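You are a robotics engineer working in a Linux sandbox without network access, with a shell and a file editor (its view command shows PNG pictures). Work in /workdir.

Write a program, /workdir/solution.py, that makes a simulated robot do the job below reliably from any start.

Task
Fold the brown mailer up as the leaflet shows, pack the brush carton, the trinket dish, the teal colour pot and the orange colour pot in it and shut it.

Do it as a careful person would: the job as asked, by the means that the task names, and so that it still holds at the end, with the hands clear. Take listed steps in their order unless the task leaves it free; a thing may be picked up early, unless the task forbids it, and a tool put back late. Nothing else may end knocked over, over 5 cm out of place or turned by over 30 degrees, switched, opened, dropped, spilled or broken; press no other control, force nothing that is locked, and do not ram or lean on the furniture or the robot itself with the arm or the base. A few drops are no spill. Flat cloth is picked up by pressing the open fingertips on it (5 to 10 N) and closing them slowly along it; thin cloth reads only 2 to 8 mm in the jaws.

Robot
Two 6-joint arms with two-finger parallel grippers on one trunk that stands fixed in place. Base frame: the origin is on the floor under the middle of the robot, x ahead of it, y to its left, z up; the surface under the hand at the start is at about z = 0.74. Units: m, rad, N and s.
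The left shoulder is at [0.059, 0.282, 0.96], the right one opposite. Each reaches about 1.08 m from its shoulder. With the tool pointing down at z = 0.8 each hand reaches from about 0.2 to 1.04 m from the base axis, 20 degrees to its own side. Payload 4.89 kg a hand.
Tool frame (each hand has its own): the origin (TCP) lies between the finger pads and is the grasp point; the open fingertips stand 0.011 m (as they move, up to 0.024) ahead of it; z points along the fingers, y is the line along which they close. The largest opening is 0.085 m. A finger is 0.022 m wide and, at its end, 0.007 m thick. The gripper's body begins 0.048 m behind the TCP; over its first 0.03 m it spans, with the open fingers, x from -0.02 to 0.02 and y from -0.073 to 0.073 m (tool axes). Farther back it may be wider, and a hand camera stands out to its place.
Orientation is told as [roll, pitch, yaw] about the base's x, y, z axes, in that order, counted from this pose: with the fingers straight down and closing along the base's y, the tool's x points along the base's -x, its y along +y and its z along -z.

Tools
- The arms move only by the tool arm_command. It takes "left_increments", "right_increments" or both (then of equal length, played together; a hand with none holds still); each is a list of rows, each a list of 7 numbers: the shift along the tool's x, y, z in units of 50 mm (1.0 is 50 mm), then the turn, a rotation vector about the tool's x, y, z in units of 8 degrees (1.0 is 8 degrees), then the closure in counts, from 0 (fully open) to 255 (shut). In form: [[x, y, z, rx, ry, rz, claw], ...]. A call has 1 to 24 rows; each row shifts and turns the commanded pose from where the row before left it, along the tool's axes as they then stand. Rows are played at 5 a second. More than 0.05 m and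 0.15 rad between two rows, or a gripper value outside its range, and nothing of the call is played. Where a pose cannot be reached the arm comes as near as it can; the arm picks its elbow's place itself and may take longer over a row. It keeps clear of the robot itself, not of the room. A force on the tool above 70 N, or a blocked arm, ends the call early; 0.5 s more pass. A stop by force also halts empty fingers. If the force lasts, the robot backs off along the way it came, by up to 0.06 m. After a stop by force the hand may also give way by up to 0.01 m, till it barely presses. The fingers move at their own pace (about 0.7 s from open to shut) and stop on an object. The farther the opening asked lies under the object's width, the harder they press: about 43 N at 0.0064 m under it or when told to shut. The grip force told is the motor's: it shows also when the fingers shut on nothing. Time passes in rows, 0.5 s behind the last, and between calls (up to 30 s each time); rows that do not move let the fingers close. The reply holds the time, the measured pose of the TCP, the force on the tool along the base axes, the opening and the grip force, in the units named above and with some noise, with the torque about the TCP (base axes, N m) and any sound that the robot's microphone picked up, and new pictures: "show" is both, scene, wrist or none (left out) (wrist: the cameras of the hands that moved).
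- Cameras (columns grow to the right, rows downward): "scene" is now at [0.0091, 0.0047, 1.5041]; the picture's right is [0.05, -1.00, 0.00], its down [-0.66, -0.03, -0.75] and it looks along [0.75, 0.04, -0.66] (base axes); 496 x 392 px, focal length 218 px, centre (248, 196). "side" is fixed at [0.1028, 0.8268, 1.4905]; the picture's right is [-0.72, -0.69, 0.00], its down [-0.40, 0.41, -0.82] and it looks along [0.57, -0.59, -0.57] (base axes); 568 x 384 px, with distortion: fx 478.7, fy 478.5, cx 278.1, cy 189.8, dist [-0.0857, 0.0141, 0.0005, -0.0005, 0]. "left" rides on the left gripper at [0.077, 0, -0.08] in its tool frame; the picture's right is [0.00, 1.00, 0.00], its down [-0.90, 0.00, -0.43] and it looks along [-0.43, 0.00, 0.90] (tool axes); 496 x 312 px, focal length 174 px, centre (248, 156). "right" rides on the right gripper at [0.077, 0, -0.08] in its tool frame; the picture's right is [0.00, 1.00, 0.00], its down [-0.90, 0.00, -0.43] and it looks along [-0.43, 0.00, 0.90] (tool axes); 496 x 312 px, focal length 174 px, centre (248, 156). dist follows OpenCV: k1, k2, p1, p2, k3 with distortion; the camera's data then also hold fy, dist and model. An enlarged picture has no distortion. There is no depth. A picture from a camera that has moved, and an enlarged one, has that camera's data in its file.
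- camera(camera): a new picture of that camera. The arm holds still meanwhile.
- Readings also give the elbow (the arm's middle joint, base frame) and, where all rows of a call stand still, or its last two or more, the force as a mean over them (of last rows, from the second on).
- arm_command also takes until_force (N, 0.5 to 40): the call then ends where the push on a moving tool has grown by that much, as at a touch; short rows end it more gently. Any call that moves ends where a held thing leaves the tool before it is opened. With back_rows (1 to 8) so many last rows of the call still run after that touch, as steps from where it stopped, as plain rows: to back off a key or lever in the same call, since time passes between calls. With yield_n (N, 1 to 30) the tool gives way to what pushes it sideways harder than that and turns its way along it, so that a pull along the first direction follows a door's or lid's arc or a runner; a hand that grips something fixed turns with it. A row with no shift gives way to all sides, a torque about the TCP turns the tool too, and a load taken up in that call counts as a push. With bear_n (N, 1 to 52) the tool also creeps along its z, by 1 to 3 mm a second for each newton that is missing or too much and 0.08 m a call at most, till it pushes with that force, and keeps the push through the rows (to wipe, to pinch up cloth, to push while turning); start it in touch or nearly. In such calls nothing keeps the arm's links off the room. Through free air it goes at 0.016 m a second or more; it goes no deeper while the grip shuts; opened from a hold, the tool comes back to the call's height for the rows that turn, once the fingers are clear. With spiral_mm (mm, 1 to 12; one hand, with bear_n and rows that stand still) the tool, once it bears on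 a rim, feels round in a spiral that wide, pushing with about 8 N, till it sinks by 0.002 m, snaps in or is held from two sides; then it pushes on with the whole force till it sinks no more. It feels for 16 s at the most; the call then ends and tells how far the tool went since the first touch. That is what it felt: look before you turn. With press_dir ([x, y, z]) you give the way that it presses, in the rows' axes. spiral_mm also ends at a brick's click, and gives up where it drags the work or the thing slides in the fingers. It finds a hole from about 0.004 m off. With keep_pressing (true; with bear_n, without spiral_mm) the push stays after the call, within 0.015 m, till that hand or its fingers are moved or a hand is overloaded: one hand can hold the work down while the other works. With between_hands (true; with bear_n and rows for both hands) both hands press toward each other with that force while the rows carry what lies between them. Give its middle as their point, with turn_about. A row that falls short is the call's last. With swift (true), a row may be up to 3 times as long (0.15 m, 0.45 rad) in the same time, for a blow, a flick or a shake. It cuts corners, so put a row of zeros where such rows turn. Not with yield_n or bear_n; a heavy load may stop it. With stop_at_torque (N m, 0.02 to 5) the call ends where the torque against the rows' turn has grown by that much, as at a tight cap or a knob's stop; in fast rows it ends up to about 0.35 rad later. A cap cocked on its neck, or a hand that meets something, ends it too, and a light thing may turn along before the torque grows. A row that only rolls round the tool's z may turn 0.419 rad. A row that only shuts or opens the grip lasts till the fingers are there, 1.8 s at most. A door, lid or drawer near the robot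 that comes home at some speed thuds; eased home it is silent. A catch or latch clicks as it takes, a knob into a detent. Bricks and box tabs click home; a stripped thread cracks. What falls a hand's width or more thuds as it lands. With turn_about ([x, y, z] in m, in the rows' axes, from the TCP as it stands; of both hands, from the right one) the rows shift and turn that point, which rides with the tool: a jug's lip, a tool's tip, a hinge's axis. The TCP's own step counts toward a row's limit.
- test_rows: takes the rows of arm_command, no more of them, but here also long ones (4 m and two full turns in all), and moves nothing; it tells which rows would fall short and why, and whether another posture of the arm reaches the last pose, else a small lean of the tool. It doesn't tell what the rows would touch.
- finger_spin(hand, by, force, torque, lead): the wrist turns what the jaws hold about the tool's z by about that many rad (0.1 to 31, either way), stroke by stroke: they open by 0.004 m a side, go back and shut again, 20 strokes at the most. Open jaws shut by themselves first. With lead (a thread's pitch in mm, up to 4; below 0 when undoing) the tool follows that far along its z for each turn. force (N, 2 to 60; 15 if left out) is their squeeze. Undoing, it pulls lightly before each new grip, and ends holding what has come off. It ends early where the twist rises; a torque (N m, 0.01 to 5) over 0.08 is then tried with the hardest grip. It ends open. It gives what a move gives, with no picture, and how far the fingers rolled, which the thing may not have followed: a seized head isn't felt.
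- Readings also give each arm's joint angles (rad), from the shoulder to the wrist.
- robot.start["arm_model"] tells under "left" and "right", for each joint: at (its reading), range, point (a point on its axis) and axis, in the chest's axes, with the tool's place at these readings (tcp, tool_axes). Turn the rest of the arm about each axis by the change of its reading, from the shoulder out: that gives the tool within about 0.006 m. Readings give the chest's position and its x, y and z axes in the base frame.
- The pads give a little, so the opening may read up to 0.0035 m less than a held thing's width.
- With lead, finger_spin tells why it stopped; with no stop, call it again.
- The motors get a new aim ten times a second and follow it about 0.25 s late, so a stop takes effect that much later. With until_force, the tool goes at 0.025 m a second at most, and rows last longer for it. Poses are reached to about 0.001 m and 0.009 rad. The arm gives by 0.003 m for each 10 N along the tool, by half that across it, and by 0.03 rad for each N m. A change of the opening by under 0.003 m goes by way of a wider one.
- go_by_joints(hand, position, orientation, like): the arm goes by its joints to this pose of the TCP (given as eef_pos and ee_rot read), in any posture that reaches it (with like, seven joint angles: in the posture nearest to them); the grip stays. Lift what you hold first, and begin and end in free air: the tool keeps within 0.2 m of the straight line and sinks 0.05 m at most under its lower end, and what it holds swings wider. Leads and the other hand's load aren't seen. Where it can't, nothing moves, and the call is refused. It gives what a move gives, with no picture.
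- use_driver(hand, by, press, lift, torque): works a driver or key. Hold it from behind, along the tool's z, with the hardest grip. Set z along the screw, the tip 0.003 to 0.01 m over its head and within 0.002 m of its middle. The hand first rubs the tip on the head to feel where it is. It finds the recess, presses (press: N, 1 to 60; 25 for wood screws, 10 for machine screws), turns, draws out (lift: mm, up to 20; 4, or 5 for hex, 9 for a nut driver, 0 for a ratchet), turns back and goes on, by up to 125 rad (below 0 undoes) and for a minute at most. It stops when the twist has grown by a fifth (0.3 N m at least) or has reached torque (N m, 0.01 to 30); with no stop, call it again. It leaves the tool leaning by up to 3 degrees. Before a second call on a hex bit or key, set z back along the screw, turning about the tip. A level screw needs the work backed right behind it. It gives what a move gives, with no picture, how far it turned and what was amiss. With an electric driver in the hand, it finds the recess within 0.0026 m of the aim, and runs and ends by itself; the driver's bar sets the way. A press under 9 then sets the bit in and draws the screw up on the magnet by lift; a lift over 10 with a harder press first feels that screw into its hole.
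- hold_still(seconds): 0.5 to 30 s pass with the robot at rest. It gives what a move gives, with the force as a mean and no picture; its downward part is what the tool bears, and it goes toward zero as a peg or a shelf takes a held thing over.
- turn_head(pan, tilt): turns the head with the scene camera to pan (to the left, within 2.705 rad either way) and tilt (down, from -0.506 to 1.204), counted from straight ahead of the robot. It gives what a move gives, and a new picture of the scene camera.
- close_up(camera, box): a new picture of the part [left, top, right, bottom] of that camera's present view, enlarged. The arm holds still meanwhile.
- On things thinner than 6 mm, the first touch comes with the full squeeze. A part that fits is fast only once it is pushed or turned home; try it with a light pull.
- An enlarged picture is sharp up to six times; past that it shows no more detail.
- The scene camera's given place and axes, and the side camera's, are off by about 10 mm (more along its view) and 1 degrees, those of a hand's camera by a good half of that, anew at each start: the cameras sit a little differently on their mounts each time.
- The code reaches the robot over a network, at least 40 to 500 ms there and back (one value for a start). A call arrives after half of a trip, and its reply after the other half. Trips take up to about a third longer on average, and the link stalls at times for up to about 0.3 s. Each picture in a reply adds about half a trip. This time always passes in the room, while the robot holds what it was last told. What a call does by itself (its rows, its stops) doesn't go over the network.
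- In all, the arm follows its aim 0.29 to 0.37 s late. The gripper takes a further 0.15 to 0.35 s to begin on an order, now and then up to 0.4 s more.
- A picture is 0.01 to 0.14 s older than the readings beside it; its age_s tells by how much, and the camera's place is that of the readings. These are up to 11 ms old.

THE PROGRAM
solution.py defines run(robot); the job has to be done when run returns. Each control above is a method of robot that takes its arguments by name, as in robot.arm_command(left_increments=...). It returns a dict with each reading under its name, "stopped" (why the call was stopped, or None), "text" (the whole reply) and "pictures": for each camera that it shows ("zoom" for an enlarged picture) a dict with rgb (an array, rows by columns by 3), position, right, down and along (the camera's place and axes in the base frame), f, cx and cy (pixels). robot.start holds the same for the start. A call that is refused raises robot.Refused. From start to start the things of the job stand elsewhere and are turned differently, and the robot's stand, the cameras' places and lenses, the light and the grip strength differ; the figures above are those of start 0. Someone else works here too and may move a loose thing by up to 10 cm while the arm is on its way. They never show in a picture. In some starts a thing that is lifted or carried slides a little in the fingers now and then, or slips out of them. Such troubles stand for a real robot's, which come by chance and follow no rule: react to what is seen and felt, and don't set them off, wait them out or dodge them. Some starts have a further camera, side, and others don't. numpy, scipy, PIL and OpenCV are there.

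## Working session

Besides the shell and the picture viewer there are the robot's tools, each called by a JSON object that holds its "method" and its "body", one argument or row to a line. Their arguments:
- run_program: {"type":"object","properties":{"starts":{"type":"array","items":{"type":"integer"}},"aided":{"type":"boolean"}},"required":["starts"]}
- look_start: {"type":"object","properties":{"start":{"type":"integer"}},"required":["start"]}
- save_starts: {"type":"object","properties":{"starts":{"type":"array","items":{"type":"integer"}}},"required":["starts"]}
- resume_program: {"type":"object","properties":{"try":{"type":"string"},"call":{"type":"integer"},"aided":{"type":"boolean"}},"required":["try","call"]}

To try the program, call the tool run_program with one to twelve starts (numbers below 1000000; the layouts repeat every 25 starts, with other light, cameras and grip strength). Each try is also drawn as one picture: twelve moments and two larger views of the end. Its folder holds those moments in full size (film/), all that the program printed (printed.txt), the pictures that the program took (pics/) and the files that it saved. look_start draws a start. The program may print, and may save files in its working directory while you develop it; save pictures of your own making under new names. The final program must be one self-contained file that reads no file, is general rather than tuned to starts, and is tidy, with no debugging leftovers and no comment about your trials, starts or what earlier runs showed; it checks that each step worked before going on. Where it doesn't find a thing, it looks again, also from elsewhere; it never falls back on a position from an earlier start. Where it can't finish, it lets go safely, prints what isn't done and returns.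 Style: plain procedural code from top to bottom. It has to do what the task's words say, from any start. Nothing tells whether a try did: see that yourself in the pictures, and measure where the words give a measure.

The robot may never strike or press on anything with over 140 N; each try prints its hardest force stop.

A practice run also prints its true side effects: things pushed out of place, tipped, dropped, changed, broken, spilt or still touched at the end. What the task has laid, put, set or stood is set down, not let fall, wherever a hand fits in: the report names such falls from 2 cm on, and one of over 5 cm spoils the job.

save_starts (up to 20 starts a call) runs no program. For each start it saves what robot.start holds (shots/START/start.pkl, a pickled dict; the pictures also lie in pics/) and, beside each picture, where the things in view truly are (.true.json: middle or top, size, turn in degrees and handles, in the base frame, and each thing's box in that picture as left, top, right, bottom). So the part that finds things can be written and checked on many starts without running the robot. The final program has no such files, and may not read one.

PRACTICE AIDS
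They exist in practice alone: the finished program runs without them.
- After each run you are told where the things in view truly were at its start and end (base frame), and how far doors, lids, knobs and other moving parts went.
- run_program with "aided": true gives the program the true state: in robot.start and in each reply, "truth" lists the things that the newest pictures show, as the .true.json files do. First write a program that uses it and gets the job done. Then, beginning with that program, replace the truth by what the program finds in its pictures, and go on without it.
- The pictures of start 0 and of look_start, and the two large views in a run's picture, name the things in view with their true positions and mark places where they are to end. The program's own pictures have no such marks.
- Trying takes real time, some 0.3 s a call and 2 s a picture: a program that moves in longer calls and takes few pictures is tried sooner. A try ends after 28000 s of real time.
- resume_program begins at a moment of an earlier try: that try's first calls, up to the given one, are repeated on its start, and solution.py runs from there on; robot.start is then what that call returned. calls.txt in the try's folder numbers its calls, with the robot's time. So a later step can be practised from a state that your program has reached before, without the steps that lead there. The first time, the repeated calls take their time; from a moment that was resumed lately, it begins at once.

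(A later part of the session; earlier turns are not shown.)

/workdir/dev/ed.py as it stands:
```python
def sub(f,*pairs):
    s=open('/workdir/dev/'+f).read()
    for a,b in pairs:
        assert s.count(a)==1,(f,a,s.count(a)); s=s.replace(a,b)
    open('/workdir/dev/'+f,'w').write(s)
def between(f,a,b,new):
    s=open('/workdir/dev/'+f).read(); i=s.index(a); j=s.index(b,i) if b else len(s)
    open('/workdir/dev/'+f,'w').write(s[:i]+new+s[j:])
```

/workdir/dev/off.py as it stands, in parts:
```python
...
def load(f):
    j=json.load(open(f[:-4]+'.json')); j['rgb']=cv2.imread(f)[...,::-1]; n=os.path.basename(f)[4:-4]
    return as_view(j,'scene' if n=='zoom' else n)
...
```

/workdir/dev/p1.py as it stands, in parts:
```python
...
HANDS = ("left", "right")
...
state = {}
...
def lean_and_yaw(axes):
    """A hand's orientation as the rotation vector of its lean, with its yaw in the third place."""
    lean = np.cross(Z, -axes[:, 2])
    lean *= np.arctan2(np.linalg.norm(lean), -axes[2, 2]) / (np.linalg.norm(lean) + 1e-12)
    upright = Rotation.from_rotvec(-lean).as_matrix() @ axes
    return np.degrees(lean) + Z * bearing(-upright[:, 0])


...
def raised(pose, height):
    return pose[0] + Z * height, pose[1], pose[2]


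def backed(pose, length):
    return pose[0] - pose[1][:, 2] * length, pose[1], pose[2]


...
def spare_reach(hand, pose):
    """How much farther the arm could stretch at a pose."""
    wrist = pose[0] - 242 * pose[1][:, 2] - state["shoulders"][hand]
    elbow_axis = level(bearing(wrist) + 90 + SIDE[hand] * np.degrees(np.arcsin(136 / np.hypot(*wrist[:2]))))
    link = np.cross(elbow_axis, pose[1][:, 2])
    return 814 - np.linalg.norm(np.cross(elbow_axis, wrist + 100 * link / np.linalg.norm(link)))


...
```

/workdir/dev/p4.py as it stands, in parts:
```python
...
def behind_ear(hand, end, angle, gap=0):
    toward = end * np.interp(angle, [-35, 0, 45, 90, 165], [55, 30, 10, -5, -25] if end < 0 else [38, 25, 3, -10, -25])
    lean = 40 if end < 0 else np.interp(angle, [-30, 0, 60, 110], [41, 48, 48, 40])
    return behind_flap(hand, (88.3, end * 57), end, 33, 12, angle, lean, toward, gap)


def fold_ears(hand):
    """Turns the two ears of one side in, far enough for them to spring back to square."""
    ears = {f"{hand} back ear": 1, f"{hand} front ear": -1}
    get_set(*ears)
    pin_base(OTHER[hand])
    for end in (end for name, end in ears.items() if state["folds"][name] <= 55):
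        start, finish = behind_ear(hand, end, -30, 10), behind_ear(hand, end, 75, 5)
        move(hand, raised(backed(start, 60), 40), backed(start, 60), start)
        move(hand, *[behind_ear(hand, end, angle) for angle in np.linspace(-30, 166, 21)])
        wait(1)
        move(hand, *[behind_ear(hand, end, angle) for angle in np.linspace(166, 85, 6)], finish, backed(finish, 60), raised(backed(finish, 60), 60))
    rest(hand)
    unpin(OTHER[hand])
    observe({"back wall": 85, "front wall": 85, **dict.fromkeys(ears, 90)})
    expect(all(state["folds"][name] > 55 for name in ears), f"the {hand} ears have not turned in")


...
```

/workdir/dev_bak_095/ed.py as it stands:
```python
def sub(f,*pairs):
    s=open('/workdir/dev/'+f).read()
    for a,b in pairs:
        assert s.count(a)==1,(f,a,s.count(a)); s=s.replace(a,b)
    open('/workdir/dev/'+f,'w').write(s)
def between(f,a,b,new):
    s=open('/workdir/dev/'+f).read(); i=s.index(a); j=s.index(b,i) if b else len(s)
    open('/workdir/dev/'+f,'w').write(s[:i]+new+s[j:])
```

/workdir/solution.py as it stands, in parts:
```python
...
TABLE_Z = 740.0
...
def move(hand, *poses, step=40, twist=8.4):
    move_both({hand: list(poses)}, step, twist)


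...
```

```bash
cd /workdir && cat dev/p1.py dev/p3.py
```

```text
"""Folds a flat mailer into a box, packs four things in it and shuts it.

Lengths are in mm and angles in degrees. A pose is (TCP position, tool axes, jaw opening).
The mailer's own frame has its origin in the middle of the base panel, v pointing to the lid
and u to the side. In a hand's poses u counts toward that hand's own side, and so do azimuths:
0 is outward, 90 toward the lid, -90 toward the front wall, 180 inward.
"""
import re

import cv2
import numpy as np
from scipy import ndimage
from scipy.spatial import cKDTree
from scipy.spatial.transform import Rotation

HANDS = ("left", "right")
SIDE = {"left": 1, "right": -1}
OTHER = {"left": "right", "right": "left"}
X, Y, Z = np.eye(3)
FINGERS_DOWN = np.diag([-1.0, 1.0, -1.0])
TABLE_Z = 740.0
OPEN = 85.0
FARTHEST_HOME = 738.0

state = {}


class Trouble(Exception):
    """A step did not work."""


def expect(condition, complaint):
    if not condition:
        raise Trouble(complaint)


# ---------------------------------------------------------------- geometry

def turn(axis, angle):
    return Rotation.from_rotvec(np.asarray(axis, float) * np.radians(angle)).as_matrix()


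def unit(angle):
    return np.array([np.cos(np.radians(angle)), np.sin(np.radians(angle))])


def level(angle):
    return np.append(unit(angle), 0.0)


def bearing(vector):
    return np.degrees(np.arctan2(vector[1], vector[0]))


def distance(one, other):
    """How far two places lie apart on the table."""
    return np.linalg.norm(one[:2] - other[:2])


def wrap(angle, period=360):
    return (angle + period / 2) % period - period / 2


def tip_length(opening):
    """How far the fingertips stand ahead of the TCP."""
    return np.interp(opening, [0, 21, 42, 64, 85], [23.9, 23.5, 21.5, 17.5, 10.8])


def hand_axes(camera, lean=0, toward=0):
    """Fingers down, the hand's camera on the bearing 'camera', the wrist leaning to the bearing 'toward'."""
    return turn(level(toward + 90), lean) @ turn(Z, camera + 180) @ FINGERS_DOWN


def lean_and_yaw(axes):
    """A hand's orientation as the rotation vector of its lean, with its yaw in the third place."""
    lean = np.cross(Z, -axes[:, 2])
    lean *= np.arctan2(np.linalg.norm(lean), -axes[2, 2]) / (np.linalg.norm(lean) + 1e-12)
    upright = Rotation.from_rotvec(-lean).as_matrix() @ axes
    return np.degrees(lean) + Z * bearing(-upright[:, 0])


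def axes_from(angles):
    return Rotation.from_rotvec(np.radians(angles * (1, 1, 0))).as_matrix() @ turn(Z, angles[2]) @ FINGERS_DOWN


def tip_pose(point, axes, opening=0.0, offset=(0, 0, 0)):
    """The pose that has the middle of the fingertips, plus an offset in tool axes, at a point."""
    return point - axes @ (np.asarray(offset, float) + Z * tip_length(opening)), axes, opening


def raised(pose, height):
    return pose[0] + Z * height, pose[1], pose[2]


def backed(pose, length):
    return pose[0] - pose[1][:, 2] * length, pose[1], pose[2]


def opened(pose, opening):
    return pose[0], pose[1], opening


def swung(centre, radius, angle):
    return np.add(centre, radius * unit(angle))


def box_point(u, v, z=0.0):
    x, y, heading = state["box"]
    return np.array([x, y, TABLE_Z + z]) + v * level(heading) + u * level(heading + 90)


def in_box_frame(place):
    """(u, v) of a place on the table."""
    offset, heading = place[:2] - state["box"][:2], state["box"][2]
    return np.array([offset @ unit(heading + 90), offset @ unit(heading)])


def is_in_box(place):
    return (abs(in_box_frame(place)) < (90, 58)).all()


def box_bearing(hand, azimuth):
    return state["box"][2] + SIDE[hand] * (90 - azimuth)


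def at(hand, u, v, z, camera=0, lean=0, toward=0, opening=0.0, offset=(0, 0, 0)):
    """A fingertip pose in the mailer's frame, mirrored for the right hand."""
    axes = hand_axes(box_bearing(hand, camera), lean, box_bearing(hand, toward))
    return tip_pose(box_point(SIDE[hand] * u, v, z), axes, opening, offset)


def spare_reach(hand, pose):
    """How much farther the arm could stretch at a pose."""
    wrist = pose[0] - 242 * pose[1][:, 2] - state["shoulders"][hand]
    elbow_axis = level(bearing(wrist) + 90 + SIDE[hand] * np.degrees(np.arcsin(136 / np.hypot(*wrist[:2]))))
    link = np.cross(elbow_axis, pose[1][:, 2])
    return 814 - np.linalg.norm(np.cross(elbow_axis, wrist + 100 * link / np.linalg.norm(link)))


def within_reach(hand, point, camera, least_lean=0):
    """The most upright axes with which a hand's fingertips reach a point; it leans toward its shoulder."""
    options = [hand_axes(camera, lean, bearing(state["shoulders"][hand] - point)) for lean in np.arange(least_lean, 46)]
    return next((axes for axes in options if spare_reach(hand, tip_pose(point, axes)) > 12), options[-1])


def tip_extent(axes, direction):
    """How far the shut fingertips stand out from their middle in a direction."""
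    return 11 * abs(direction @ axes[:, 0]) + 7 * abs(direction @ axes[:, 1])


def ready(hand):
    """Beside the box and clear of its flaps, with the camera seeing it from the side."""
    return at(hand, 230, -25, 150, -90, 10, 0)


def viewpoint(target, length, camera, lean, toward):
    """The pose from which a hand's camera sees a point clear of the fingers."""
    axes = hand_axes(camera, lean, toward)
    sight = axes @ turn(Y, -14) @ Z
    return target - sight * length - axes @ np.array([77.0, 0, -80]), axes, 0.0


def aside(hand):
    return tip_pose(np.array([500.0, SIDE[hand] * 430.0, TABLE_Z + 230]), FINGERS_DOWN)


# ---------------------------------------------------------------- motion

def note(reply):
    state["reply"] = reply
    state["clicks"] += sum(line.count("click") for line in reply["text"].split("\n") if line.startswith("heard"))
    return reply


def wait(seconds=0.5):
    note(state["robot"].hold_still(seconds=seconds))


def measured(hand):
    reply = state["reply"]
    axes = Rotation.from_euler("xyz", reply[hand + "_ee_rot"]).as_matrix() @ FINGERS_DOWN
    return np.array(reply[hand + "_eef_pos"]) * 1000, axes, reply[hand + "_width"] * 1000


def jaws(hand):
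    return measured(hand)[2]


def force(hand):
    reply = state["reply"]
    return np.array(reply.get(hand + "_mean force", reply[hand + "_wrist_force"]))


def check_aim(hand):
    """The arm's aim is known only from its readings: each one without a load improves the estimate."""
    if np.linalg.norm(force(hand)) > 2.5:
        return
    state["readings"][hand] += 1
    share = 1 / min(state["readings"][hand], 20)
    (position, axes, opening), now = aim(hand), measured(hand)
    twist = Rotation.from_matrix(axes.T @ now[1]).as_rotvec()
    state["aim"][hand] = position + share * (now[0] - position), axes @ Rotation.from_rotvec(share * twist).as_matrix(), opening


def rows_along(start, poses):
    rows = []
    for before, after in zip([start] + poses, poses):
        shift = before[1].T @ (after[0] - before[0]) / 50
        twist = Rotation.from_matrix(before[1].T @ after[1]).as_rotvec() / np.radians(8)
        rows.append([float(n) for n in (*shift, *twist, np.clip(255 * (1 - after[2] / OPEN), 0, 255))])
    return rows


def in_steps(ways, step, twist):
    """Cuts the hands' lists of poses into equally many steps, each short enough for a row.

    A hand turns the way that does not take its camera round the far side, where its last joint ends.
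    """
    now = dict(state["aim"])
    steps = {hand: [] for hand in ways}
    for k in range(max(map(len, ways.values()))):
        goal = {hand: way[min(k, len(way) - 1)] for hand, way in ways.items()}
        shift = {hand: goal[hand][0] - now[hand][0] for hand in ways}
        swing = {hand: lean_and_yaw(goal[hand][1]) - lean_and_yaw(now[hand][1]) for hand in ways}
        count = max(max(np.linalg.norm(shift[hand]) / step, (np.hypot(*swing[hand][:2]) + abs(swing[hand][2])) / twist) for hand in ways)
        count = max(1, int(np.ceil(count - 1e-6)))
        for hand in ways:
            steps[hand] += [(now[hand][0] + shift[hand] * part, axes_from(lean_and_yaw(now[hand][1]) + swing[hand] * part), goal[hand][2])
                            for part in np.arange(1, count + 1) / count]
        now = goal
    return steps


def reset_aim(hand):
    state["aim"][hand] = opened(measured(hand), aim(hand)[2])
    state["readings"][hand] = 1


def move_both(ways, step=40, twist=8.4):
    """Takes the hands through their lists of poses, past any that they nearly reach. After a stop each takes up its aim again."""
    if state["pressing"] in ways:
        let_up(state["pressing"])
    free = [hand for hand in HANDS if hand != state["pressing"]]
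    steps = in_steps(ways, step, twist)
    stops = 0
    while any(steps.values()):
        rows = {hand + "_increments": rows_along(aim(hand), poses[:24]) for hand, poses in steps.items()}
        reply = note(state["robot"].arm_command(**rows))
        short = [hand for hand in steps if f"{hand} hand out of reach" in reply["text"]]
        shortfalls = re.findall(r"row (\d+):.*?short by ([\d.]+) m and ([\d.]+) rad", reply["text"])
        last_rows = re.findall(r"row (\d+)", reply["stopped"] or "") + [row for row, _, _ in shortfalls]
        played = min(map(int, last_rows), default=24)
        for hand, poses in steps.items():
            state["aim"][hand], steps[hand] = poses[:played][-1], poses[played:]
        remaining = {hand: [aim(hand)] + steps.get(hand, []) for hand in free}
        for hand in free if reply["stopped"] else short:
            reset_aim(hand)
        expect(sum(float(far) < 0.02 and float(angle) < 0.1 for _, far, angle in shortfalls) >= len(short), "a pose is out of reach")
        if reply["stopped"]:
            stops += 1
            expect("held thing left" in reply["stopped"], reply["stopped"])
            expect(stops < 5 and not state["carried"], "what the hand held has slipped out")
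            steps = in_steps(remaining, step + 1, 8.5)
        elif short:
            steps = in_steps(steps, step + 1, 8.5)
        elif not any(steps.values()):
            for hand in steps:
                check_aim(hand)


def move(hand, *poses, step=40, twist=8.4):
    move_both({hand: list(poses)}, step, twist)


def aim(hand):
    return state["aim"][hand]


def hold_down(hand):
    """Presses straight down. The push lasts, also through stops of the other hand, until this hand is moved."""
    rows = {hand + "_increments": rows_along(aim(hand), [aim(hand)] * 8)}
    note(state["robot"].arm_command(**rows, bear_n=26, press_dir=(aim(hand)[1].T @ -Z).tolist(), keep_pressing=True))
    state["pressing"] = hand
    expect(force(hand)[2] > 10 and not state["reply"]["stopped"], "the mailer is not held down")


def let_up(hand):
    """Ends a lasting push, under which the arm's aim has sunk by an unknown length."""
    state["pressing"] = None
    move(hand, raised(aim(hand), 35))
    reset_aim(hand)


def set_jaws(hand, opening):
    move(hand, opened(aim(hand), opening))


def rest(*hands):
    move_both({hand: [ready(hand)] for hand in hands})


def step_aside():
    move_both({hand: [aside(hand)] for hand in HANDS})


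# ---------------------------------------------------------------- keeping track

def table_views():
    return [look_closely((540, y - 200, TABLE_Z), (1120, y + 200, TABLE_Z)) for y in (330, 0, -330)]


def mailer_views():
    corners = np.concatenate(panel_outlines(state["box"], state["folds"]))
    return [look_closely(corners.min(axis=0) - (25, 25, 0), corners.max(axis=0) + 25)] + [look(hand) for hand in HANDS]


def observe(expected=None):
    """Brings the model of the mailer up to date, measuring the panels whose expected angles are given. Gives how far it has moved."""
    loose, last = list(expected or {}), state["box"]
    folds = {**state["folds"], **(expected or {})}
    fits = []
    for search in (False, True):
        state["box"], state["folds"] = last, dict(folds)
        if search:
            spot_mailer(table_views(), last[2] + (np.arange(-60, 61, 4) if folds else np.arange(-180, 180, 4)))
        views = mailer_views()
        if loose:
            fit_mailer(views, loose, (12, 6))
            swing_panels(views, loose)
        fits.append((fit_mailer(views, loose), state["box"], state["folds"]))
        if fits[0][0] > 0.6:
            break
    share, *found = max(fits, key=lambda fit: fit[0])
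    state["box"], state["folds"] = found if share > 0.4 else (last, folds)
    expect(share > 0.4, "the mailer cannot be made out")
    return np.linalg.norm((*(state["box"] - last)[:2], 2 * wrap(state["box"][2] - last[2])))


def search_table():
    """Pictures of the table: from the head and then, for as long as more are asked for, from the hands."""
    step_aside()
    yield table_views()
    for hand, y in (("left", 0), ("left", 330), ("right", -330), ("right", 0)):
        move(hand, viewpoint(np.array([830, y, TABLE_Z]), 420, 180, 25, 180))
        wait()
        view = look(hand)
        move(hand, aside(hand))
        yield [view]


def calibrate():
    """Finds the blank and, from its outline as seen from many sides, how the three cameras sit on their mounts."""
    step_aside()
    state["mounts"] = {camera: np.zeros(6) for camera in state["mounts"]}
    views = table_views()
    state["edge"] = table_edge(views)
    expect(spot_mailer(views, range(-180, 180, 5)) > 0.75
           or any(spot_mailer(others, range(-180, 180, 5)) > 0.75 for others in search_table()), "no flat mailer is in sight")
    fit_mailer(views, reaches=(20, 12, 6))
    for hand in HANDS:
        side = SIDE[hand]
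        for length, camera, lean, toward in ((380, 180, 15, 180), (240, 180 + side * 55, 35, side * 110),
                                               (330, side * 90, 20, side * 130), (300, side * 35, 35, side * 160)):
            move(hand, viewpoint(box_point(0, 60), length, camera, lean, toward))
            wait()
            views.append(look(hand))
        move(hand, aside(hand))
    share = fit_mailer(views, reaches=(30, 20, 12, 6, 3, 2), calibrate=("scene",) + HANDS)
    expect(share > 0.5 and observe() < 5, "the pictures of the blank do not agree")
    state["edge"] = table_edge(views[:3])


def survey(names):
    """Brings the items' places up to date. Gives the names of those that are not in sight."""
    missing = list(names)
    for views in search_table():
        places = {name: spot_item(name, views, (state["edge"], -560), (1090, 560)) for name in missing}
        state["items"].update({name: place for name, place in places.items() if place is not None})
        missing = [name for name, place in places.items() if place is None]
        if not missing:
            break
    return missing


# ---------------------------------------------------------------- picking and placing

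def standing(height):
    """Where the mailer rises above a height."""
    points = mark_places(state["box"], state["folds"])[0]
    return points[points[:, 2] > TABLE_Z + height, :2]


def obstacles(name):
    others = [footprint(other, place) for other, place in state["items"].items() if other != name]
    return cKDTree(np.concatenate([state["clutter"], standing(15), *others]))


def finger_room(name, place, camera, others):
    """How far the open fingers stay from other things when they stand on either side of an item."""
    across = ITEMS[name]["size"][1] / 2 + 14
    corners = [place[:2] + along * unit(camera) + side * across * unit(camera + 90) for along in (-11, 0, 11) for side in (-1, 1)]
    return others.query(corners)[0].min() - 4


def body_room(pose, flaps):
    """How far the gripper's body and its camera stay from the standing flaps."""
    parts = pose[0] + np.array([(0, -35, -60), (0, 35, -60), (0, 0, -130), (70, 0, -90)]) @ pose[1].T
    return np.linalg.norm(flaps[:, None] - parts[:, :2], axis=-1).min(initial=100) - 35


def lane(hand, pose):
    """A pose shifted outward, if need be, to where the hand passes the box and its wings."""
    return pose[0] + Y * SIDE[hand] * max(0, 255 - SIDE[hand] * (pose[0][1] - state["home"][1])), pose[1], pose[2]


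def grip_pose(name, point, axes, up=Z):
    """The pose that holds an item which has the middle of its underside at a point."""
    return tip_pose(point + up * PACKING[name]["grip"], axes, ITEMS[name]["size"][1])


def choose_grip(name, place, for_packing):
    """The best pose to pick an item up in, or None. For packing the hand must lean as it will need to in the box."""
    hand, pitch = PACKING[name]["hand"], PACKING[name]["pitch"]
    point, others, flaps = np.append(place[:2], TABLE_Z), obstacles(name), standing(62)
    length, width, _ = ITEMS[name]["size"]
    options = []
    for camera in np.arange(60, 301, 15) if length == width else (place[2] + np.array([0, 180])) % 360:
        axes = hand_axes(camera, pitch, camera) if for_packing else within_reach(hand, point + Z * 125, camera)
        pose = grip_pose(name, point, axes)
        room = min(finger_room(name, place, camera, others) + (0 if for_packing else 15), body_room(pose, flaps))
        if 35 < camera < 325 and room > 3 and spare_reach(hand, raised(pose, 110)) > 6:
            options.append((min(room, 15 if for_packing else 30) - 60 * abs(axes[2, 1]) - abs(camera - 180) / 30, pose))
    return max(options, key=lambda option: option[0], default=(0, None))[1]


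def look_down(name, over):
    """An item's place as seen from just above it, or from elsewhere if glare hides it."""
    hand, last = PACKING[name]["hand"], state["items"][name]
    for shift in ((0, 0, 0), (0, 0, 60), (-70, 0, 60), (0, SIDE[hand] * 70, 60)):
        move(hand, (over[0] + shift, *over[1:]))
        place = spot_item(name, [look(hand)], last[:2] - 110, last[:2] + 110)
        if place is not None:
            if any(shift[:2]):
                move(hand, raised(over, 60))
            return place
    raise Trouble(f"the {name} is not where it was")


def pick(name, for_packing):
    """Picks an item up; close beside something low, it takes a higher grip. Gives the pose in which it was gripped."""
    hand, width = PACKING[name]["hand"], ITEMS[name]["size"][1]
    narrowest = min(ITEMS[name]["size"]) if name in state["slipped"] else width
    for glance in range(6):
        last = state["items"][name]
        grip = choose_grip(name, last, for_packing)
        expect(grip is not None, f"the {name} cannot be gripped where it is")
        high = opened(raised(grip, 110), width + 20)
        if glance == 0:
            move(hand, lane(hand, high), high)
        place = state["items"][name] = look_down(name, raised(high, -60))
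        twist = wrap(place[2] - last[2], 180)
        if distance(place, last) > 5 or abs(twist) > 6:
            continue

        tight = finger_room(name, place, bearing(grip[1][:, 0]), obstacles(name)) < 0
        grip = grip_pose(name, np.append(place[:2], TABLE_Z + 4 * tight), turn(Z, twist) @ grip[1])
        grip = opened(grip, width + (9 if tight else 20))
        move(hand, raised(grip, 22), grip, step=12)
        if force(hand)[2] < 6:
            set_jaws(hand, narrowest - 8)
            if narrowest - 4.5 < jaws(hand) < width + 4.5:
                state["carried"] = name, aim(hand)
                return aim(hand)
            set_jaws(hand, grip[2])
        move(hand, raised(grip, 50))
    raise Trouble(f"the fingers keep missing the {name}")


def carry(hand, *poses):
    """Takes what the hand holds low over the table, round the box, to the first pose and on through the others."""
    poses = [opened(pose, aim(hand)[2]) for pose in poses]
    lifted = raised(aim(hand), 35)
    move(hand, lifted, lane(hand, lifted), *poses, step=25)


def put_down(name, pose):
    hand = PACKING[name]["hand"]
    pose = opened(pose, aim(hand)[2])
    move(hand, raised(pose, 12), step=20)
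    move(hand, pose, step=4)
    expect(jaws(hand) > pose[2] + 2, f"the {name} has slipped out")
    state["carried"] = None
    set_jaws(hand, jaws(hand) + 9)
    move(hand, raised(aim(hand), 25), step=15)


# ---------------------------------------------------------------- making room

def take_stock():
    """Finds the things on the table and the box's home: at the near edge, its lid away from the robot, clear of the clutter.

    At a far table the box stands a little over the edge, so that a hand still reaches behind its lid.
    """
    missing = survey(ITEMS)
    expect(not missing, "not in sight: " + ", ".join(missing))
    observe()
    state["clutter"] = clutter(table_views())
    x = state["edge"] + np.clip(FARTHEST_HOME - state["edge"], 42, 62)
    beside = state["clutter"][state["clutter"][:, 0] < x + 290, 1]
    y = max(range(-40, 41, 10), key=lambda y: abs(beside - y).min(initial=380) - abs(y) / 2)
    state["home"] = np.array([x, y, 0.0])


def course():
    """The places that the blank passes on its way home: straight to where there is room to turn, then round."""
    (x, y, _), edge = state["home"], state["edge"]
    heading = wrap(state["box"][2])
    turning = [(np.interp(abs(angle), [0, 45, 76, 92], [x + 50, edge + 122, edge + 122, edge + 140]), np.interp(abs(angle), [20, 70], [y, 0]), angle)
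               for angle in np.linspace(heading, 0, 2 + int(abs(heading) / 3))]
    middles = np.concatenate([np.linspace((*box_point(0, 50)[:2], heading), turning[0], 8), turning[1:]])
    return [np.append(middle[:2] - 50 * unit(middle[2]), middle[2]) for middle in middles]


def needed_ground():
    """Points that the blank sweeps over on its way home, or that the hands need for folding it there."""
    x, y, _ = state["home"]
    swept = [mark_places(box, state["folds"])[0][:, :2] for box in course()]
    worked = [plane((x - 70, y - side), (x + depth, y + side + 1), 10, 0)[..., :2].reshape(-1, 2) for side, depth in ((250, 31), (200, 171))]
    return cKDTree(np.concatenate(swept + worked))


def free_places(name):
    """The places from which an item can be packed later, the roomy ones first and of those the nearest."""
    here, others, ground = state["items"][name], obstacles(name), needed_ground()
    xs = np.arange(state["edge"] + ITEMS[name]["size"][0] / 2 + 20, 980, 10)
    places = [np.array([x, SIDE[PACKING[name]["hand"]] * y, 0]) for x in xs for y in range(180, 480, 10)]
    for margin in (32, 24):
        for place in sorted(places, key=lambda place: distance(place, here)):
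            outline = footprint(name, place)
            if (ground.query(outline)[0].min() > margin and others.query(outline)[0].min() > margin
                    and finger_room(name, place, 180, others) > 8 and choose_grip(name, place + (12, 0, 0), True) is not None):
                yield place


def park(name):
    """Moves an item to a free place; a long one is laid straight."""
    hand, (length, width, _) = PACKING[name]["hand"], ITEMS[name]["size"]
    grip = pick(name, False)
    spin = turn(Z, -lean_and_yaw(grip[1])[2] if length > width else 0)
    offset = spin @ (grip[0] - np.append(state["items"][name][:2], 0))
    downs = ((np.append(place[:2], 1) + offset, spin @ grip[1], grip[2]) for place in free_places(name))
    down = next((pose for pose in downs if spare_reach(hand, raised(pose, 115)) > 10), None)
    expect(down is not None, f"there is no free place for the {name}")
    carry(hand, lane(hand, raised(down, 35)), raised(down, 35))
    put_down(name, down)
    move(hand, raised(aim(hand), 90))


def clear_away(name):
    """Parks an item. A long one, which can be gripped only one way, is first rid of a close neighbour."""
    outline = cKDTree(footprint(name, state["items"][name]))
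    close = [other for other, place in state["items"].items()
             if other != name and outline.query(footprint(other, place))[0].min() < 20 and choose_grip(other, place, False) is not None]
    park(min([name] + close, key=lambda item: ITEMS[item]["size"][0] - ITEMS[item]["size"][1]))


def make_room():
    """Parks the items that are in the way or cannot be packed from where they lie."""
    for _ in range(8):
        survey(state["items"])
        observe()
        ground = needed_ground()
        awkward = [name for name, place in state["items"].items()
                   if ground.query(footprint(name, place))[0].min() < 16 or choose_grip(name, place, True) is None]
        if not awkward:
            return
        clear_away(awkward[0])
    raise Trouble("the table cannot be cleared")


def notch(hand, box, crossed, height):
    """A point in the notch between a back ear and a wing. It is never below the table top beyond its edge."""
    point = box[:2] + 120 * unit(box[2]) + 122 * unit(box[2] + SIDE[hand] * (-90 if crossed else 90))
    return np.append(point, TABLE_Z + max(height, np.interp(point[0] - state["edge"], [-5, 10], [1, -3])))


def in_notch(hand, box, crossed, height):
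    """A fingertip in its notch. Where the far hand must lean, the near one leans too, which keeps the wrists apart."""
    point, camera = notch(hand, box, crossed, height), box[2] + (0 if crossed else 180)
    other = lean_and_yaw(within_reach(OTHER[hand], notch(OTHER[hand], box, crossed, height), camera))
    axes = within_reach(hand, point, camera, np.hypot(*other[:2]) * (1 if crossed else 0.5))
    return tip_pose(point + Z * tip_extent(axes, Z), axes)


def is_home(depth=10, side=20, angle=6):
    error = state["box"] - state["home"]
    return abs(error[0]) < depth and abs(error[1]) < side and abs(wrap(error[2])) < angle


def bring_home():
    """Steers the flat blank over the table with a fingertip in each of its notches; half way round, the hands change over."""
    def steer(boxes, height, step=40, outward=0):
        move_both({hand: [in_notch(hand, box + Y * SIDE[hand] * outward, crossed, height) for box in boxes] for hand in HANDS}, step)

    hops = (80, 130), (45, 30), (30, 0)
    for _ in range(7):
        if is_home():
            return
        crossed = abs(wrap(state["box"][2])) > 86
        for height, outward in hops:
            steer([state["box"]], height, outward=outward)
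        boxes = [state["box"]]
        if observe() < 5:
            boxes = [box for box in course() if abs(box[2]) > 76 or not crossed]
            steer(boxes[:1], 10, step=10)
            steer(boxes[:1], -3, step=3)
            steer(boxes, -3, step=10)
            state["box"] = boxes[-1]
        for height, outward in hops[::-1]:
            steer(boxes[-1:], height, outward=outward)
        observe()
    raise Trouble("the blank does not follow the fingers")
```

```bash
cd /workdir/dev && cat > /tmp/b.py <<'E'
exec(open('/workdir/dev/off.py').read())
state['shoulders']=pickle.load(open('/workdir/runs/078_start116/state17.pkl','rb'))[0]['shoulders']
for b in ((738,0,0),(742,0,2),(738,40,0),(730,0,0),(720,0,0),(708,40,0)):
    state['box']=np.array(b,float)
    print(b)
    for h in HANDS:
        s,f=behind_ear(h,1,-30,10),behind_ear(h,1,75,5)
        print(' ',h,[round(spare_reach(h,p)) for p in (raised(backed(s,60),40),raised(backed(s,60),20),backed(s,60),backed(s,40),s,f,backed(f,60),raised(backed(f,60),60))])
state['box']=np.array([0,0,0.])
for p in (raised(backed(s,60),40),s,f,raised(backed(f,60),60)):
    print((p[0]+p[1][:,2]*24-(0,0,740)).round(), lean_and_yaw(p[1]).round())
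E
python /tmp/b.py; cat p5.py
```

```text
(738, 0, 0)
  left [-6, -3, 0, 7, 21, 228, 239, 234]
  right [-6, -3, -1, 7, 21, 228, 239, 234]
(742, 0, 2)
  left [2, 5, 7, 15, 28, 234, 247, 242]
  right [-21, -18, -16, -8, 7, 214, 223, 218]
(738, 40, 0)
  left [-2, 1, 4, 12, 27, 234, 242, 236]
  right [-11, -9, -6, 1, 14, 219, 233, 229]
(730, 0, 0)
  left [2, 5, 7, 15, 29, 236, 247, 242]
  right [2, 5, 7, 15, 29, 236, 247, 242]
(720, 0, 0)
  left [12, 15, 17, 25, 39, 246, 257, 252]
  right [12, 15, 17, 25, 39, 246, 257, 252]
(708, 40, 0)
  left [28, 31, 34, 42, 57, 265, 273, 267]
  right [18, 21, 23, 30, 43, 248, 263, 259]
[825. -97.  97.] [33. 24. -0.]
[802. -65.  12.] [33. 24. -0.]
[737. -70.  12.] [45. -5. -0.]
[ 733. -113.  114.] [45. -5. -0.]


# ---------------------------------------------------------------- packing

# Each item is gripped this high over its underside, the wrist pitched toward the hand's camera. In the box it is tilted
# about its lower edge, so that the hand's knuckles stay clear of the nearest wall.
PACKING = {
    "teal pot": {"hand": "right", "grip": 10, "pitch": 15, "spot": (52, 21), "camera": -90, "tilt": 18, "toward": 180},
    "orange pot": {"hand": "right", "grip": 10, "pitch": 15, "spot": (52, -21), "camera": -90, "tilt": 18, "toward": 180},
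    "brush carton": {"hand": "left", "grip": 8, "pitch": 0, "spot": (21, 34), "camera": 0, "tilt": 24, "toward": -90},
    "trinket dish": {"hand": "left", "grip": 7, "pitch": 10, "spot": (18, -13), "camera": -90, "tilt": 0, "toward": 0}}


def pose_in_box(name):
    plan, half = PACKING[name], ITEMS[name]["size"][1] / 2
    hand, (u, v) = plan["hand"], plan["spot"]
    camera, toward = box_bearing(hand, plan["camera"]), box_bearing(hand, plan["toward"])
    tilt = turn(level(toward + 90), plan["tilt"])
    underside = box_point(SIDE[hand] * u, v, 3) + half * (level(toward) - tilt @ level(toward))
    return grip_pose(name, underside, tilt @ hand_axes(camera, plan["pitch"], camera), tilt @ Z)


def put_in(name):
    hand, (u, v) = PACKING[name]["hand"], PACKING[name]["spot"]
    grip = pick(name, True)
    camera = box_bearing(hand, PACKING[name]["camera"])
    carry(hand, grip_pose(name, box_point(SIDE[hand] * 235, 0, 35), hand_axes(camera, PACKING[name]["pitch"], camera)))
    observe()
    down = pose_in_box(name)
    above = box_point(SIDE[hand] * u / 2, min(v, 0) - 10, 108), down[1], grip[2]
    move(hand, (box_point(SIDE[hand] * 175, -15, 108), down[1], grip[2]), above, opened(raised(down, 50), grip[2]), step=25)
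    put_down(name, down)
    move(hand, opened(above, aim(hand)[2]), step=20)


def look_inside(hand, names):
    """The places of those of the named items that are in the box. One that shows from neither side may be lying askew."""
    places, views, middle = {}, [], state["box"][:2]
    for u, v in ((70, -28), (110, -65)):
        if len(places) < len(names):
            move(hand, at(hand, u, v, 130, 180, 20, 0))
            wait()
            views.append(look(hand))
        for name in names:
            place = None if name in places else spot_item(name, views[-1:], middle - (65, 130), middle + (65, 130))
            if place is not None and is_in_box(place) and all(distance(place, other) > 12 for other in places.values()):
                places[name] = place
    rest(hand)
    strays = [place for place in stray_patches(views[0], places) if abs(in_box_frame(place)[0]) < 68]
    for name in names:
        if name not in places and strays:
            strays.sort(key=lambda place: off_its_spot(name, place))
            places[name] = strays.pop(0)
    return places


def pin_side_wall(hand):
    """Pins the box by the top of a side wall, beside the lid's way."""
    approach(lambda: {hand: [under_side(hand, 150, 100, 20)]})
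    move(hand, under_side(hand, 88, 66, 20), step=15)
    move(hand, under_side(hand, 88, 57, 20), step=2)
    hold_down(hand)
    expect(tip_height(hand) > 46, "the finger has missed the side wall")


def slide_to_spot(name, place):
    """Drags an item in the box under a fingertip; a long one is squared up against the back wall."""
    def on_top(u, v, z):
        lean = np.array([-u / 6, -(v + 20) / 2.8])
        pose = at(hand, u, v, z, -90, np.linalg.norm(lean), bearing(lean))
        return raised(pose, tip_extent(pose[1], Z))

    hand, (length, width, _) = PACKING[name]["hand"], ITEMS[name]["size"]
    start, goal = in_box_frame(place) * (SIDE[hand], 1), np.add(PACKING[name]["spot"], (0, 8 * (length > width)))
    pin_side_wall(OTHER[hand])
    move(hand, at(hand, 150, -25, 150, -90), on_top(*start, 130), on_top(*start, 70))
    z = 62
    for u, v in np.linspace(start, goal, 2 + int(distance(start, goal) / 6)):
        move(hand, on_top(u, v, z), step=6)
        while force(hand)[2] < 4 and z > 2:
            z -= 2
            move(hand, on_top(u, v, z))
    move(hand, on_top(*goal, z + 10), on_top(*goal, 130), at(hand, 150, -25, 150, -90))
    move(OTHER[hand], backed(aim(OTHER[hand]), 60))
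    rest(*HANDS)


def draw_in(name, place):
    """Takes a long item that leans on a side wall between the fingers, draws it in and lays it flat."""
    def astride(u, z, lean, opening):
        return at(hand, u, v, z, camera, np.hypot(lean, 10), bearing((lean, -10)), opening)

    hand, width = PACKING[name]["hand"], ITEMS[name]["size"][1]
    u, v = in_box_frame(place) * (SIDE[hand], 1)
    camera = -SIDE[hand] * wrap(place[2] - box_bearing(hand, 0), 180)
    pin_side_wall(OTHER[hand])
    above = astride(u - 20, 140, -20, width + 22)
    move(hand, lane(hand, above), above)
    move(hand, astride(u, 26, -20, width + 22), step=15)
    set_jaws(hand, width - 8)
    expect(abs(jaws(hand) - width) < 4.5, f"the fingers have missed the {name}")
    move(hand, astride(24, 29, -20, width - 8), astride(24, 9, 15, width - 8), step=8, twist=5)
    set_jaws(hand, width + 15)
    move(hand, raised(aim(hand), 130))
    move(OTHER[hand], backed(aim(OTHER[hand]), 60))
    rest(*HANDS)


def off_its_spot(name, place):
    """How far an item in the box, or an end of a long one, lies from where it belongs."""
    length, width, _ = ITEMS[name]["size"]
    offset = in_box_frame(place) * (SIDE[PACKING[name]["hand"]], 1) - PACKING[name]["spot"]
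    return max(np.linalg.norm(offset), (length - width) * abs(unit(place[2] - state["box"][2])[0]) * 0.7)


def is_stowed(name):
    """Looks for an item in the box. If it has fallen in, it and any that it has shifted are slid to their spots."""
    names = [other for other in PACKING if other == name or other not in state["items"]]
    for tolerance in range(11, 21, 2):
        places = look_inside(PACKING[name]["hand"], names)
        astray = [other for other in names if other in places and off_its_spot(other, places[other]) > tolerance]
        if name not in places or not astray:
            return name in places
        stray, place = astray[-1], places[astray[-1]]
        if stray == "brush carton" and max(abs(in_box_frame(point)[0]) for point in footprint(stray, place)) > 102:
            draw_in(stray, place)
        else:
            slide_to_spot(stray, place)
        observe()
    raise Trouble("the things in the box do not lie in order")


def lies_free(name):
    """Whether an item lies neither in the box nor close beside it."""
    return all((abs(in_box_frame(point)) > (105, 75)).any() for point in footprint(name, state["items"][name]))


def pack(name):
    """Puts an item in the box. If it slips and comes to lean on the outside, the box is drawn away from it."""
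    hand = PACKING[name]["hand"]
    for _ in range(4):
        missing = survey(state["items"])
        observe()
        if name not in missing and lies_free(name):
            if choose_grip(name, state["items"][name], True) is None:
                clear_away(name)
                continue
            put_in(name)
        if is_stowed(name):
            slide_box(hand)
            del state["items"][name]
            return
        if is_home():
            slide_box(OTHER[hand], 55)
    raise Trouble(f"the {name} is not in the box")


# ---------------------------------------------------------------- shutting

def behind_wing(hand, angle, gap=0):
    return behind_flap(hand, (82.2, 62), 1, 36, 88, angle, 50, np.interp(angle, [0, 45, 90, 175], [25, 3, -10, -35]), gap)


def fold_wing(hand):
    """Turns a wing flat against the upright lid, so that it springs back to a little past square and will pass inside the wall."""
    hold_front_wall(OTHER[hand])
    start, finish = behind_wing(hand, 0, 10), behind_wing(hand, 70, 8)
    move(hand, at(hand, 210, 40, 150, -90, 40, 10), backed(start, 40), start)
    move(hand, *[behind_wing(hand, angle) for angle in np.linspace(0, 178, 22)])
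    wait(3)
    move(hand, *[behind_wing(hand, angle) for angle in np.linspace(178, 80, 7)], finish, backed(finish, 60))
    release_front_wall(OTHER[hand])
    rest(*HANDS)
    observe({f"{hand} wing": 95, "lid": state["folds"]["lid"]})
    expect(state["folds"][f"{hand} wing"] > 75, f"the {hand} wing has not turned in")


def lid_edge(lid):
    """(v, z) of the crease between the lid and its tuck flap."""
    return swung((59.8, 55.3), 109.4, 90 + lid)


def on_tuck_flap(lid, tuck, opening=0, radius=22):
    return opened(at("right", 35, *swung(lid_edge(lid), radius, 90 + lid + tuck), 0, lid + tuck, -90), opening)


def pulling_lid(lid, down, lean, opening, gap=0):
    """The far right fingertip on the back of the lid, so far down from its edge."""
    far = swung(lid_edge(lid), down, lid - 90) + unit(lid) * (1 + gap)
    return at("right", 0, *swung(far, -opening / 2, lean), 0, lean, -90, opening)


def astride_lid(lid, tuck, down_flap, down_lid):
    """One right fingertip outside the tuck flap and the other on the lid, each so far from the crease between them."""
    span = down_lid * unit(lid - 90) + unit(lid) - down_flap * unit(90 + lid + tuck) - unit(lid + tuck)
    return pulling_lid(lid, down_lid, bearing(span), np.linalg.norm(span))


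def fold_tuck_flap():
    get_set("lid")
    hold_front_wall("left")
    above = at("right", 170, 20, 260, 0, 10, 0)
    move("right", above, at("right", 35, 50, 270, opening=40), on_tuck_flap(-4, 4, 40, 85), on_tuck_flap(-4, 4, 40))
    set_jaws("right", 0)
    check_hold("right", "tuck flap")
    move("right", *[on_tuck_flap(np.interp(angle, [0, 105], [-4, -14]), angle) for angle in np.linspace(5, 105, 15)])
    wait(1)
    move("right", *[on_tuck_flap(np.interp(angle, [55, 105], [-4, -14]), angle) for angle in np.linspace(98, 57, 7)])
    set_jaws("right", 40)
    move("right", on_tuck_flap(-4, 57, 40, 80), above)
    release_front_wall("left")
    rest(*HANDS)
    observe({"tuck flap": 55, "lid": 0})
    expect(state["folds"]["tuck flap"] > 35, "the tuck flap has not turned in")


def shut_lid():
    """One finger pulls the lid down; half way the other takes the tuck flap and keeps it turned in till it is behind the front wall."""
    rest(*HANDS)
    observe({"lid": state["folds"]["lid"]})
    pin_side_wall("left")
    lid = state["folds"]["lid"]
    start = pulling_lid(lid, 20, np.interp(lid, [10, 40], [0, -20]), 75, 12)
    above = raised(start, TABLE_Z + 240 - start[0][2]), at("right", 170, 0, 230, -45, opening=75)
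    move("right", *above[::-1], raised(start, 50))
    move("right", start, step=15)
    move("right", *[pulling_lid(angle, 20, np.interp(angle, [10, 40], [0, -20]), 72) for angle in np.linspace(min(lid, 40), 48, 7)], step=10)
    move("right", pulling_lid(48, 20, -20, 50), step=4)
    for stage in ((50, 78, 32, 28), (53, 96, 31, 40), (60, 100, 29, 39), (66, 100, 27, 38), (71, 98, 24, 36), (76, 96, 19, 34), (80, 94, 13, 32)):
        move("right", astride_lid(*stage), step=8)
    set_jaws("right", 70)
    move("right", opened(at("right", 0, -50, 200), 70), above[1])
    move("left", backed(aim("left"), 60))
    rest(*HANDS)
    state["folds"]["tuck flap"] = 92
    observe({"back wall": 90, "lid": 74})
    expect(state["folds"]["lid"] > 66, "the tuck flap has not gone in")


def press_lid():
    approach(lambda: {"right": [at("right", 0, -35, 125, -45)]})
    move("right", at("right", 0, -35, 95, -45), at("right", 0, -35, 56, -45), step=5)
    wait(3)
    move("right", at("right", 0, -35, 125, -45), step=10)
    rest("right")
    observe({"lid": 90})
    expect(state["folds"]["back wall"] + state["folds"]["lid"] > 172, "the lid does not stay shut")


# ---------------------------------------------------------------- the job

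def begin(robot):
    state.update(robot=robot, clicks=0, carried=None, pressing=None, slipped={}, seats={}, folds={}, items={}, box=np.array([800.0, 0, 0]), edge=0)
    state["mounts"] = {camera: np.zeros(6) for camera in ("scene",) + HANDS}
    state["head view"] = as_view(robot.start["pictures"]["scene"], "scene")
    note(robot.start)
    state["aim"] = {hand: measured(hand) for hand in HANDS}
    state["readings"] = dict.fromkeys(HANDS, 1)
    chest = np.array(robot.start["chest position"])
    state["shoulders"] = {hand: (chest + robot.start["arm_model"][hand]["point"][0]) * 1000 for hand in HANDS}


def put_back():
    """Takes an item that is still held back to where it was picked up."""
    if state["carried"]:
        (name, grip), state["carried"] = state["carried"], None
        hand = PACKING[name]["hand"]
        if jaws(hand) > grip[2] + 3:
            high = raised(aim(hand), max(0, TABLE_Z + 110 - aim(hand)[0][2]))
            move(hand, high, lane(hand, high), lane(hand, raised(grip, 60)), raised(grip, 60), step=25)
            put_down(name, grip)
        else:
            state["slipped"][name] = aim(hand)[0]


def withdraw(hand):
    """Opens a hand that holds something, backs it out along its fingers and takes it up and to its own side."""
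    if jaws(hand) > aim(hand)[2] + 1:
        set_jaws(hand, min(jaws(hand) + 22, OPEN))
    if aim(hand)[0][2] < TABLE_Z + 160:
        tries(move, hand, backed(aim(hand), 60))
        position, axes, opening = raised(aim(hand), max(0, TABLE_Z + 190 - aim(hand)[0][2]))
        tries(move, hand, (position + Y * SIDE[hand] * 50, axes, opening))
    move(hand, opened(aside(hand), aim(hand)[2]))


def let_go():
    """Brings the hands clear after a mishap."""
    tries(wait)
    tries(put_back)
    for hand in sorted(HANDS, key=lambda hand: -aim(hand)[0][2]):
        any(tries(withdraw, hand) for _ in range(3))


def tries(action, *arguments):
    """Gives whether an action has worked, and says why if not."""
    try:
        action(*arguments)
        return True
    except (Trouble, state["robot"].Refused) as trouble:
        print(f"{action.__name__}: {trouble}")
        return False


def attempt(step, *arguments):
    """Does one step of the job, again if need be, after a fresh look with the hands clear. Gives whether it has worked."""
    for _ in range(5):
        if tries(step, *arguments):
            return True
        let_go()
        tries(observe)
    return False


JOB = [(calibrate,), (take_stock,), (make_room,), (bring_home,), (raise_front_wall,), (fold_back_wall,),
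       (fold_ears, "right"), (fold_ears, "left"), (fold_side, "left"), (fold_side, "right"), *[(pack, name) for name in PACKING],
       (fold_wing, "left"), (fold_wing, "right"), (fold_tuck_flap,), (shut_lid,), (press_lid,), (step_aside,)]


def run(robot):
    begin(robot)
    for done, task in enumerate(JOB):
        if not attempt(*task):
            print("Not done:", "; ".join(" ".join([step.__name__, *arguments]).replace("_", " ") for step, *arguments in JOB[done:]))
            return
    print("The mailer is folded, packed and shut.")
```

```bash
cd /workdir/dev && python - <<'E'
exec(open('/workdir/dev/ed.py').read())
sub('p4.py',("""        move(hand, raised(backed(start, 60), 40), backed(start, 60), start)
""","""        before = backed(start, 60 if spare_reach(hand, raised(backed(start, 60), 40)) > 5 else 40)
        move(hand, raised(before, TABLE_Z + 115 - before[0][2]), before, start)
"""))
E
cat > /tmp/c.py <<'E'
exec(open('/workdir/dev/off.py').read())
state['box']=np.array([700,0,0.])
for e in (1,-1):
    s=behind_ear('left',e,-30,10)
    print(raised(backed(s,60),40)[0][2]-740)
E
python /tmp/c.py; cd /workdir; cat dev/p[0-9]*.py > solution.py; python -c "import solution"
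```

```text
115.32013378069053
116.27112877768218
```

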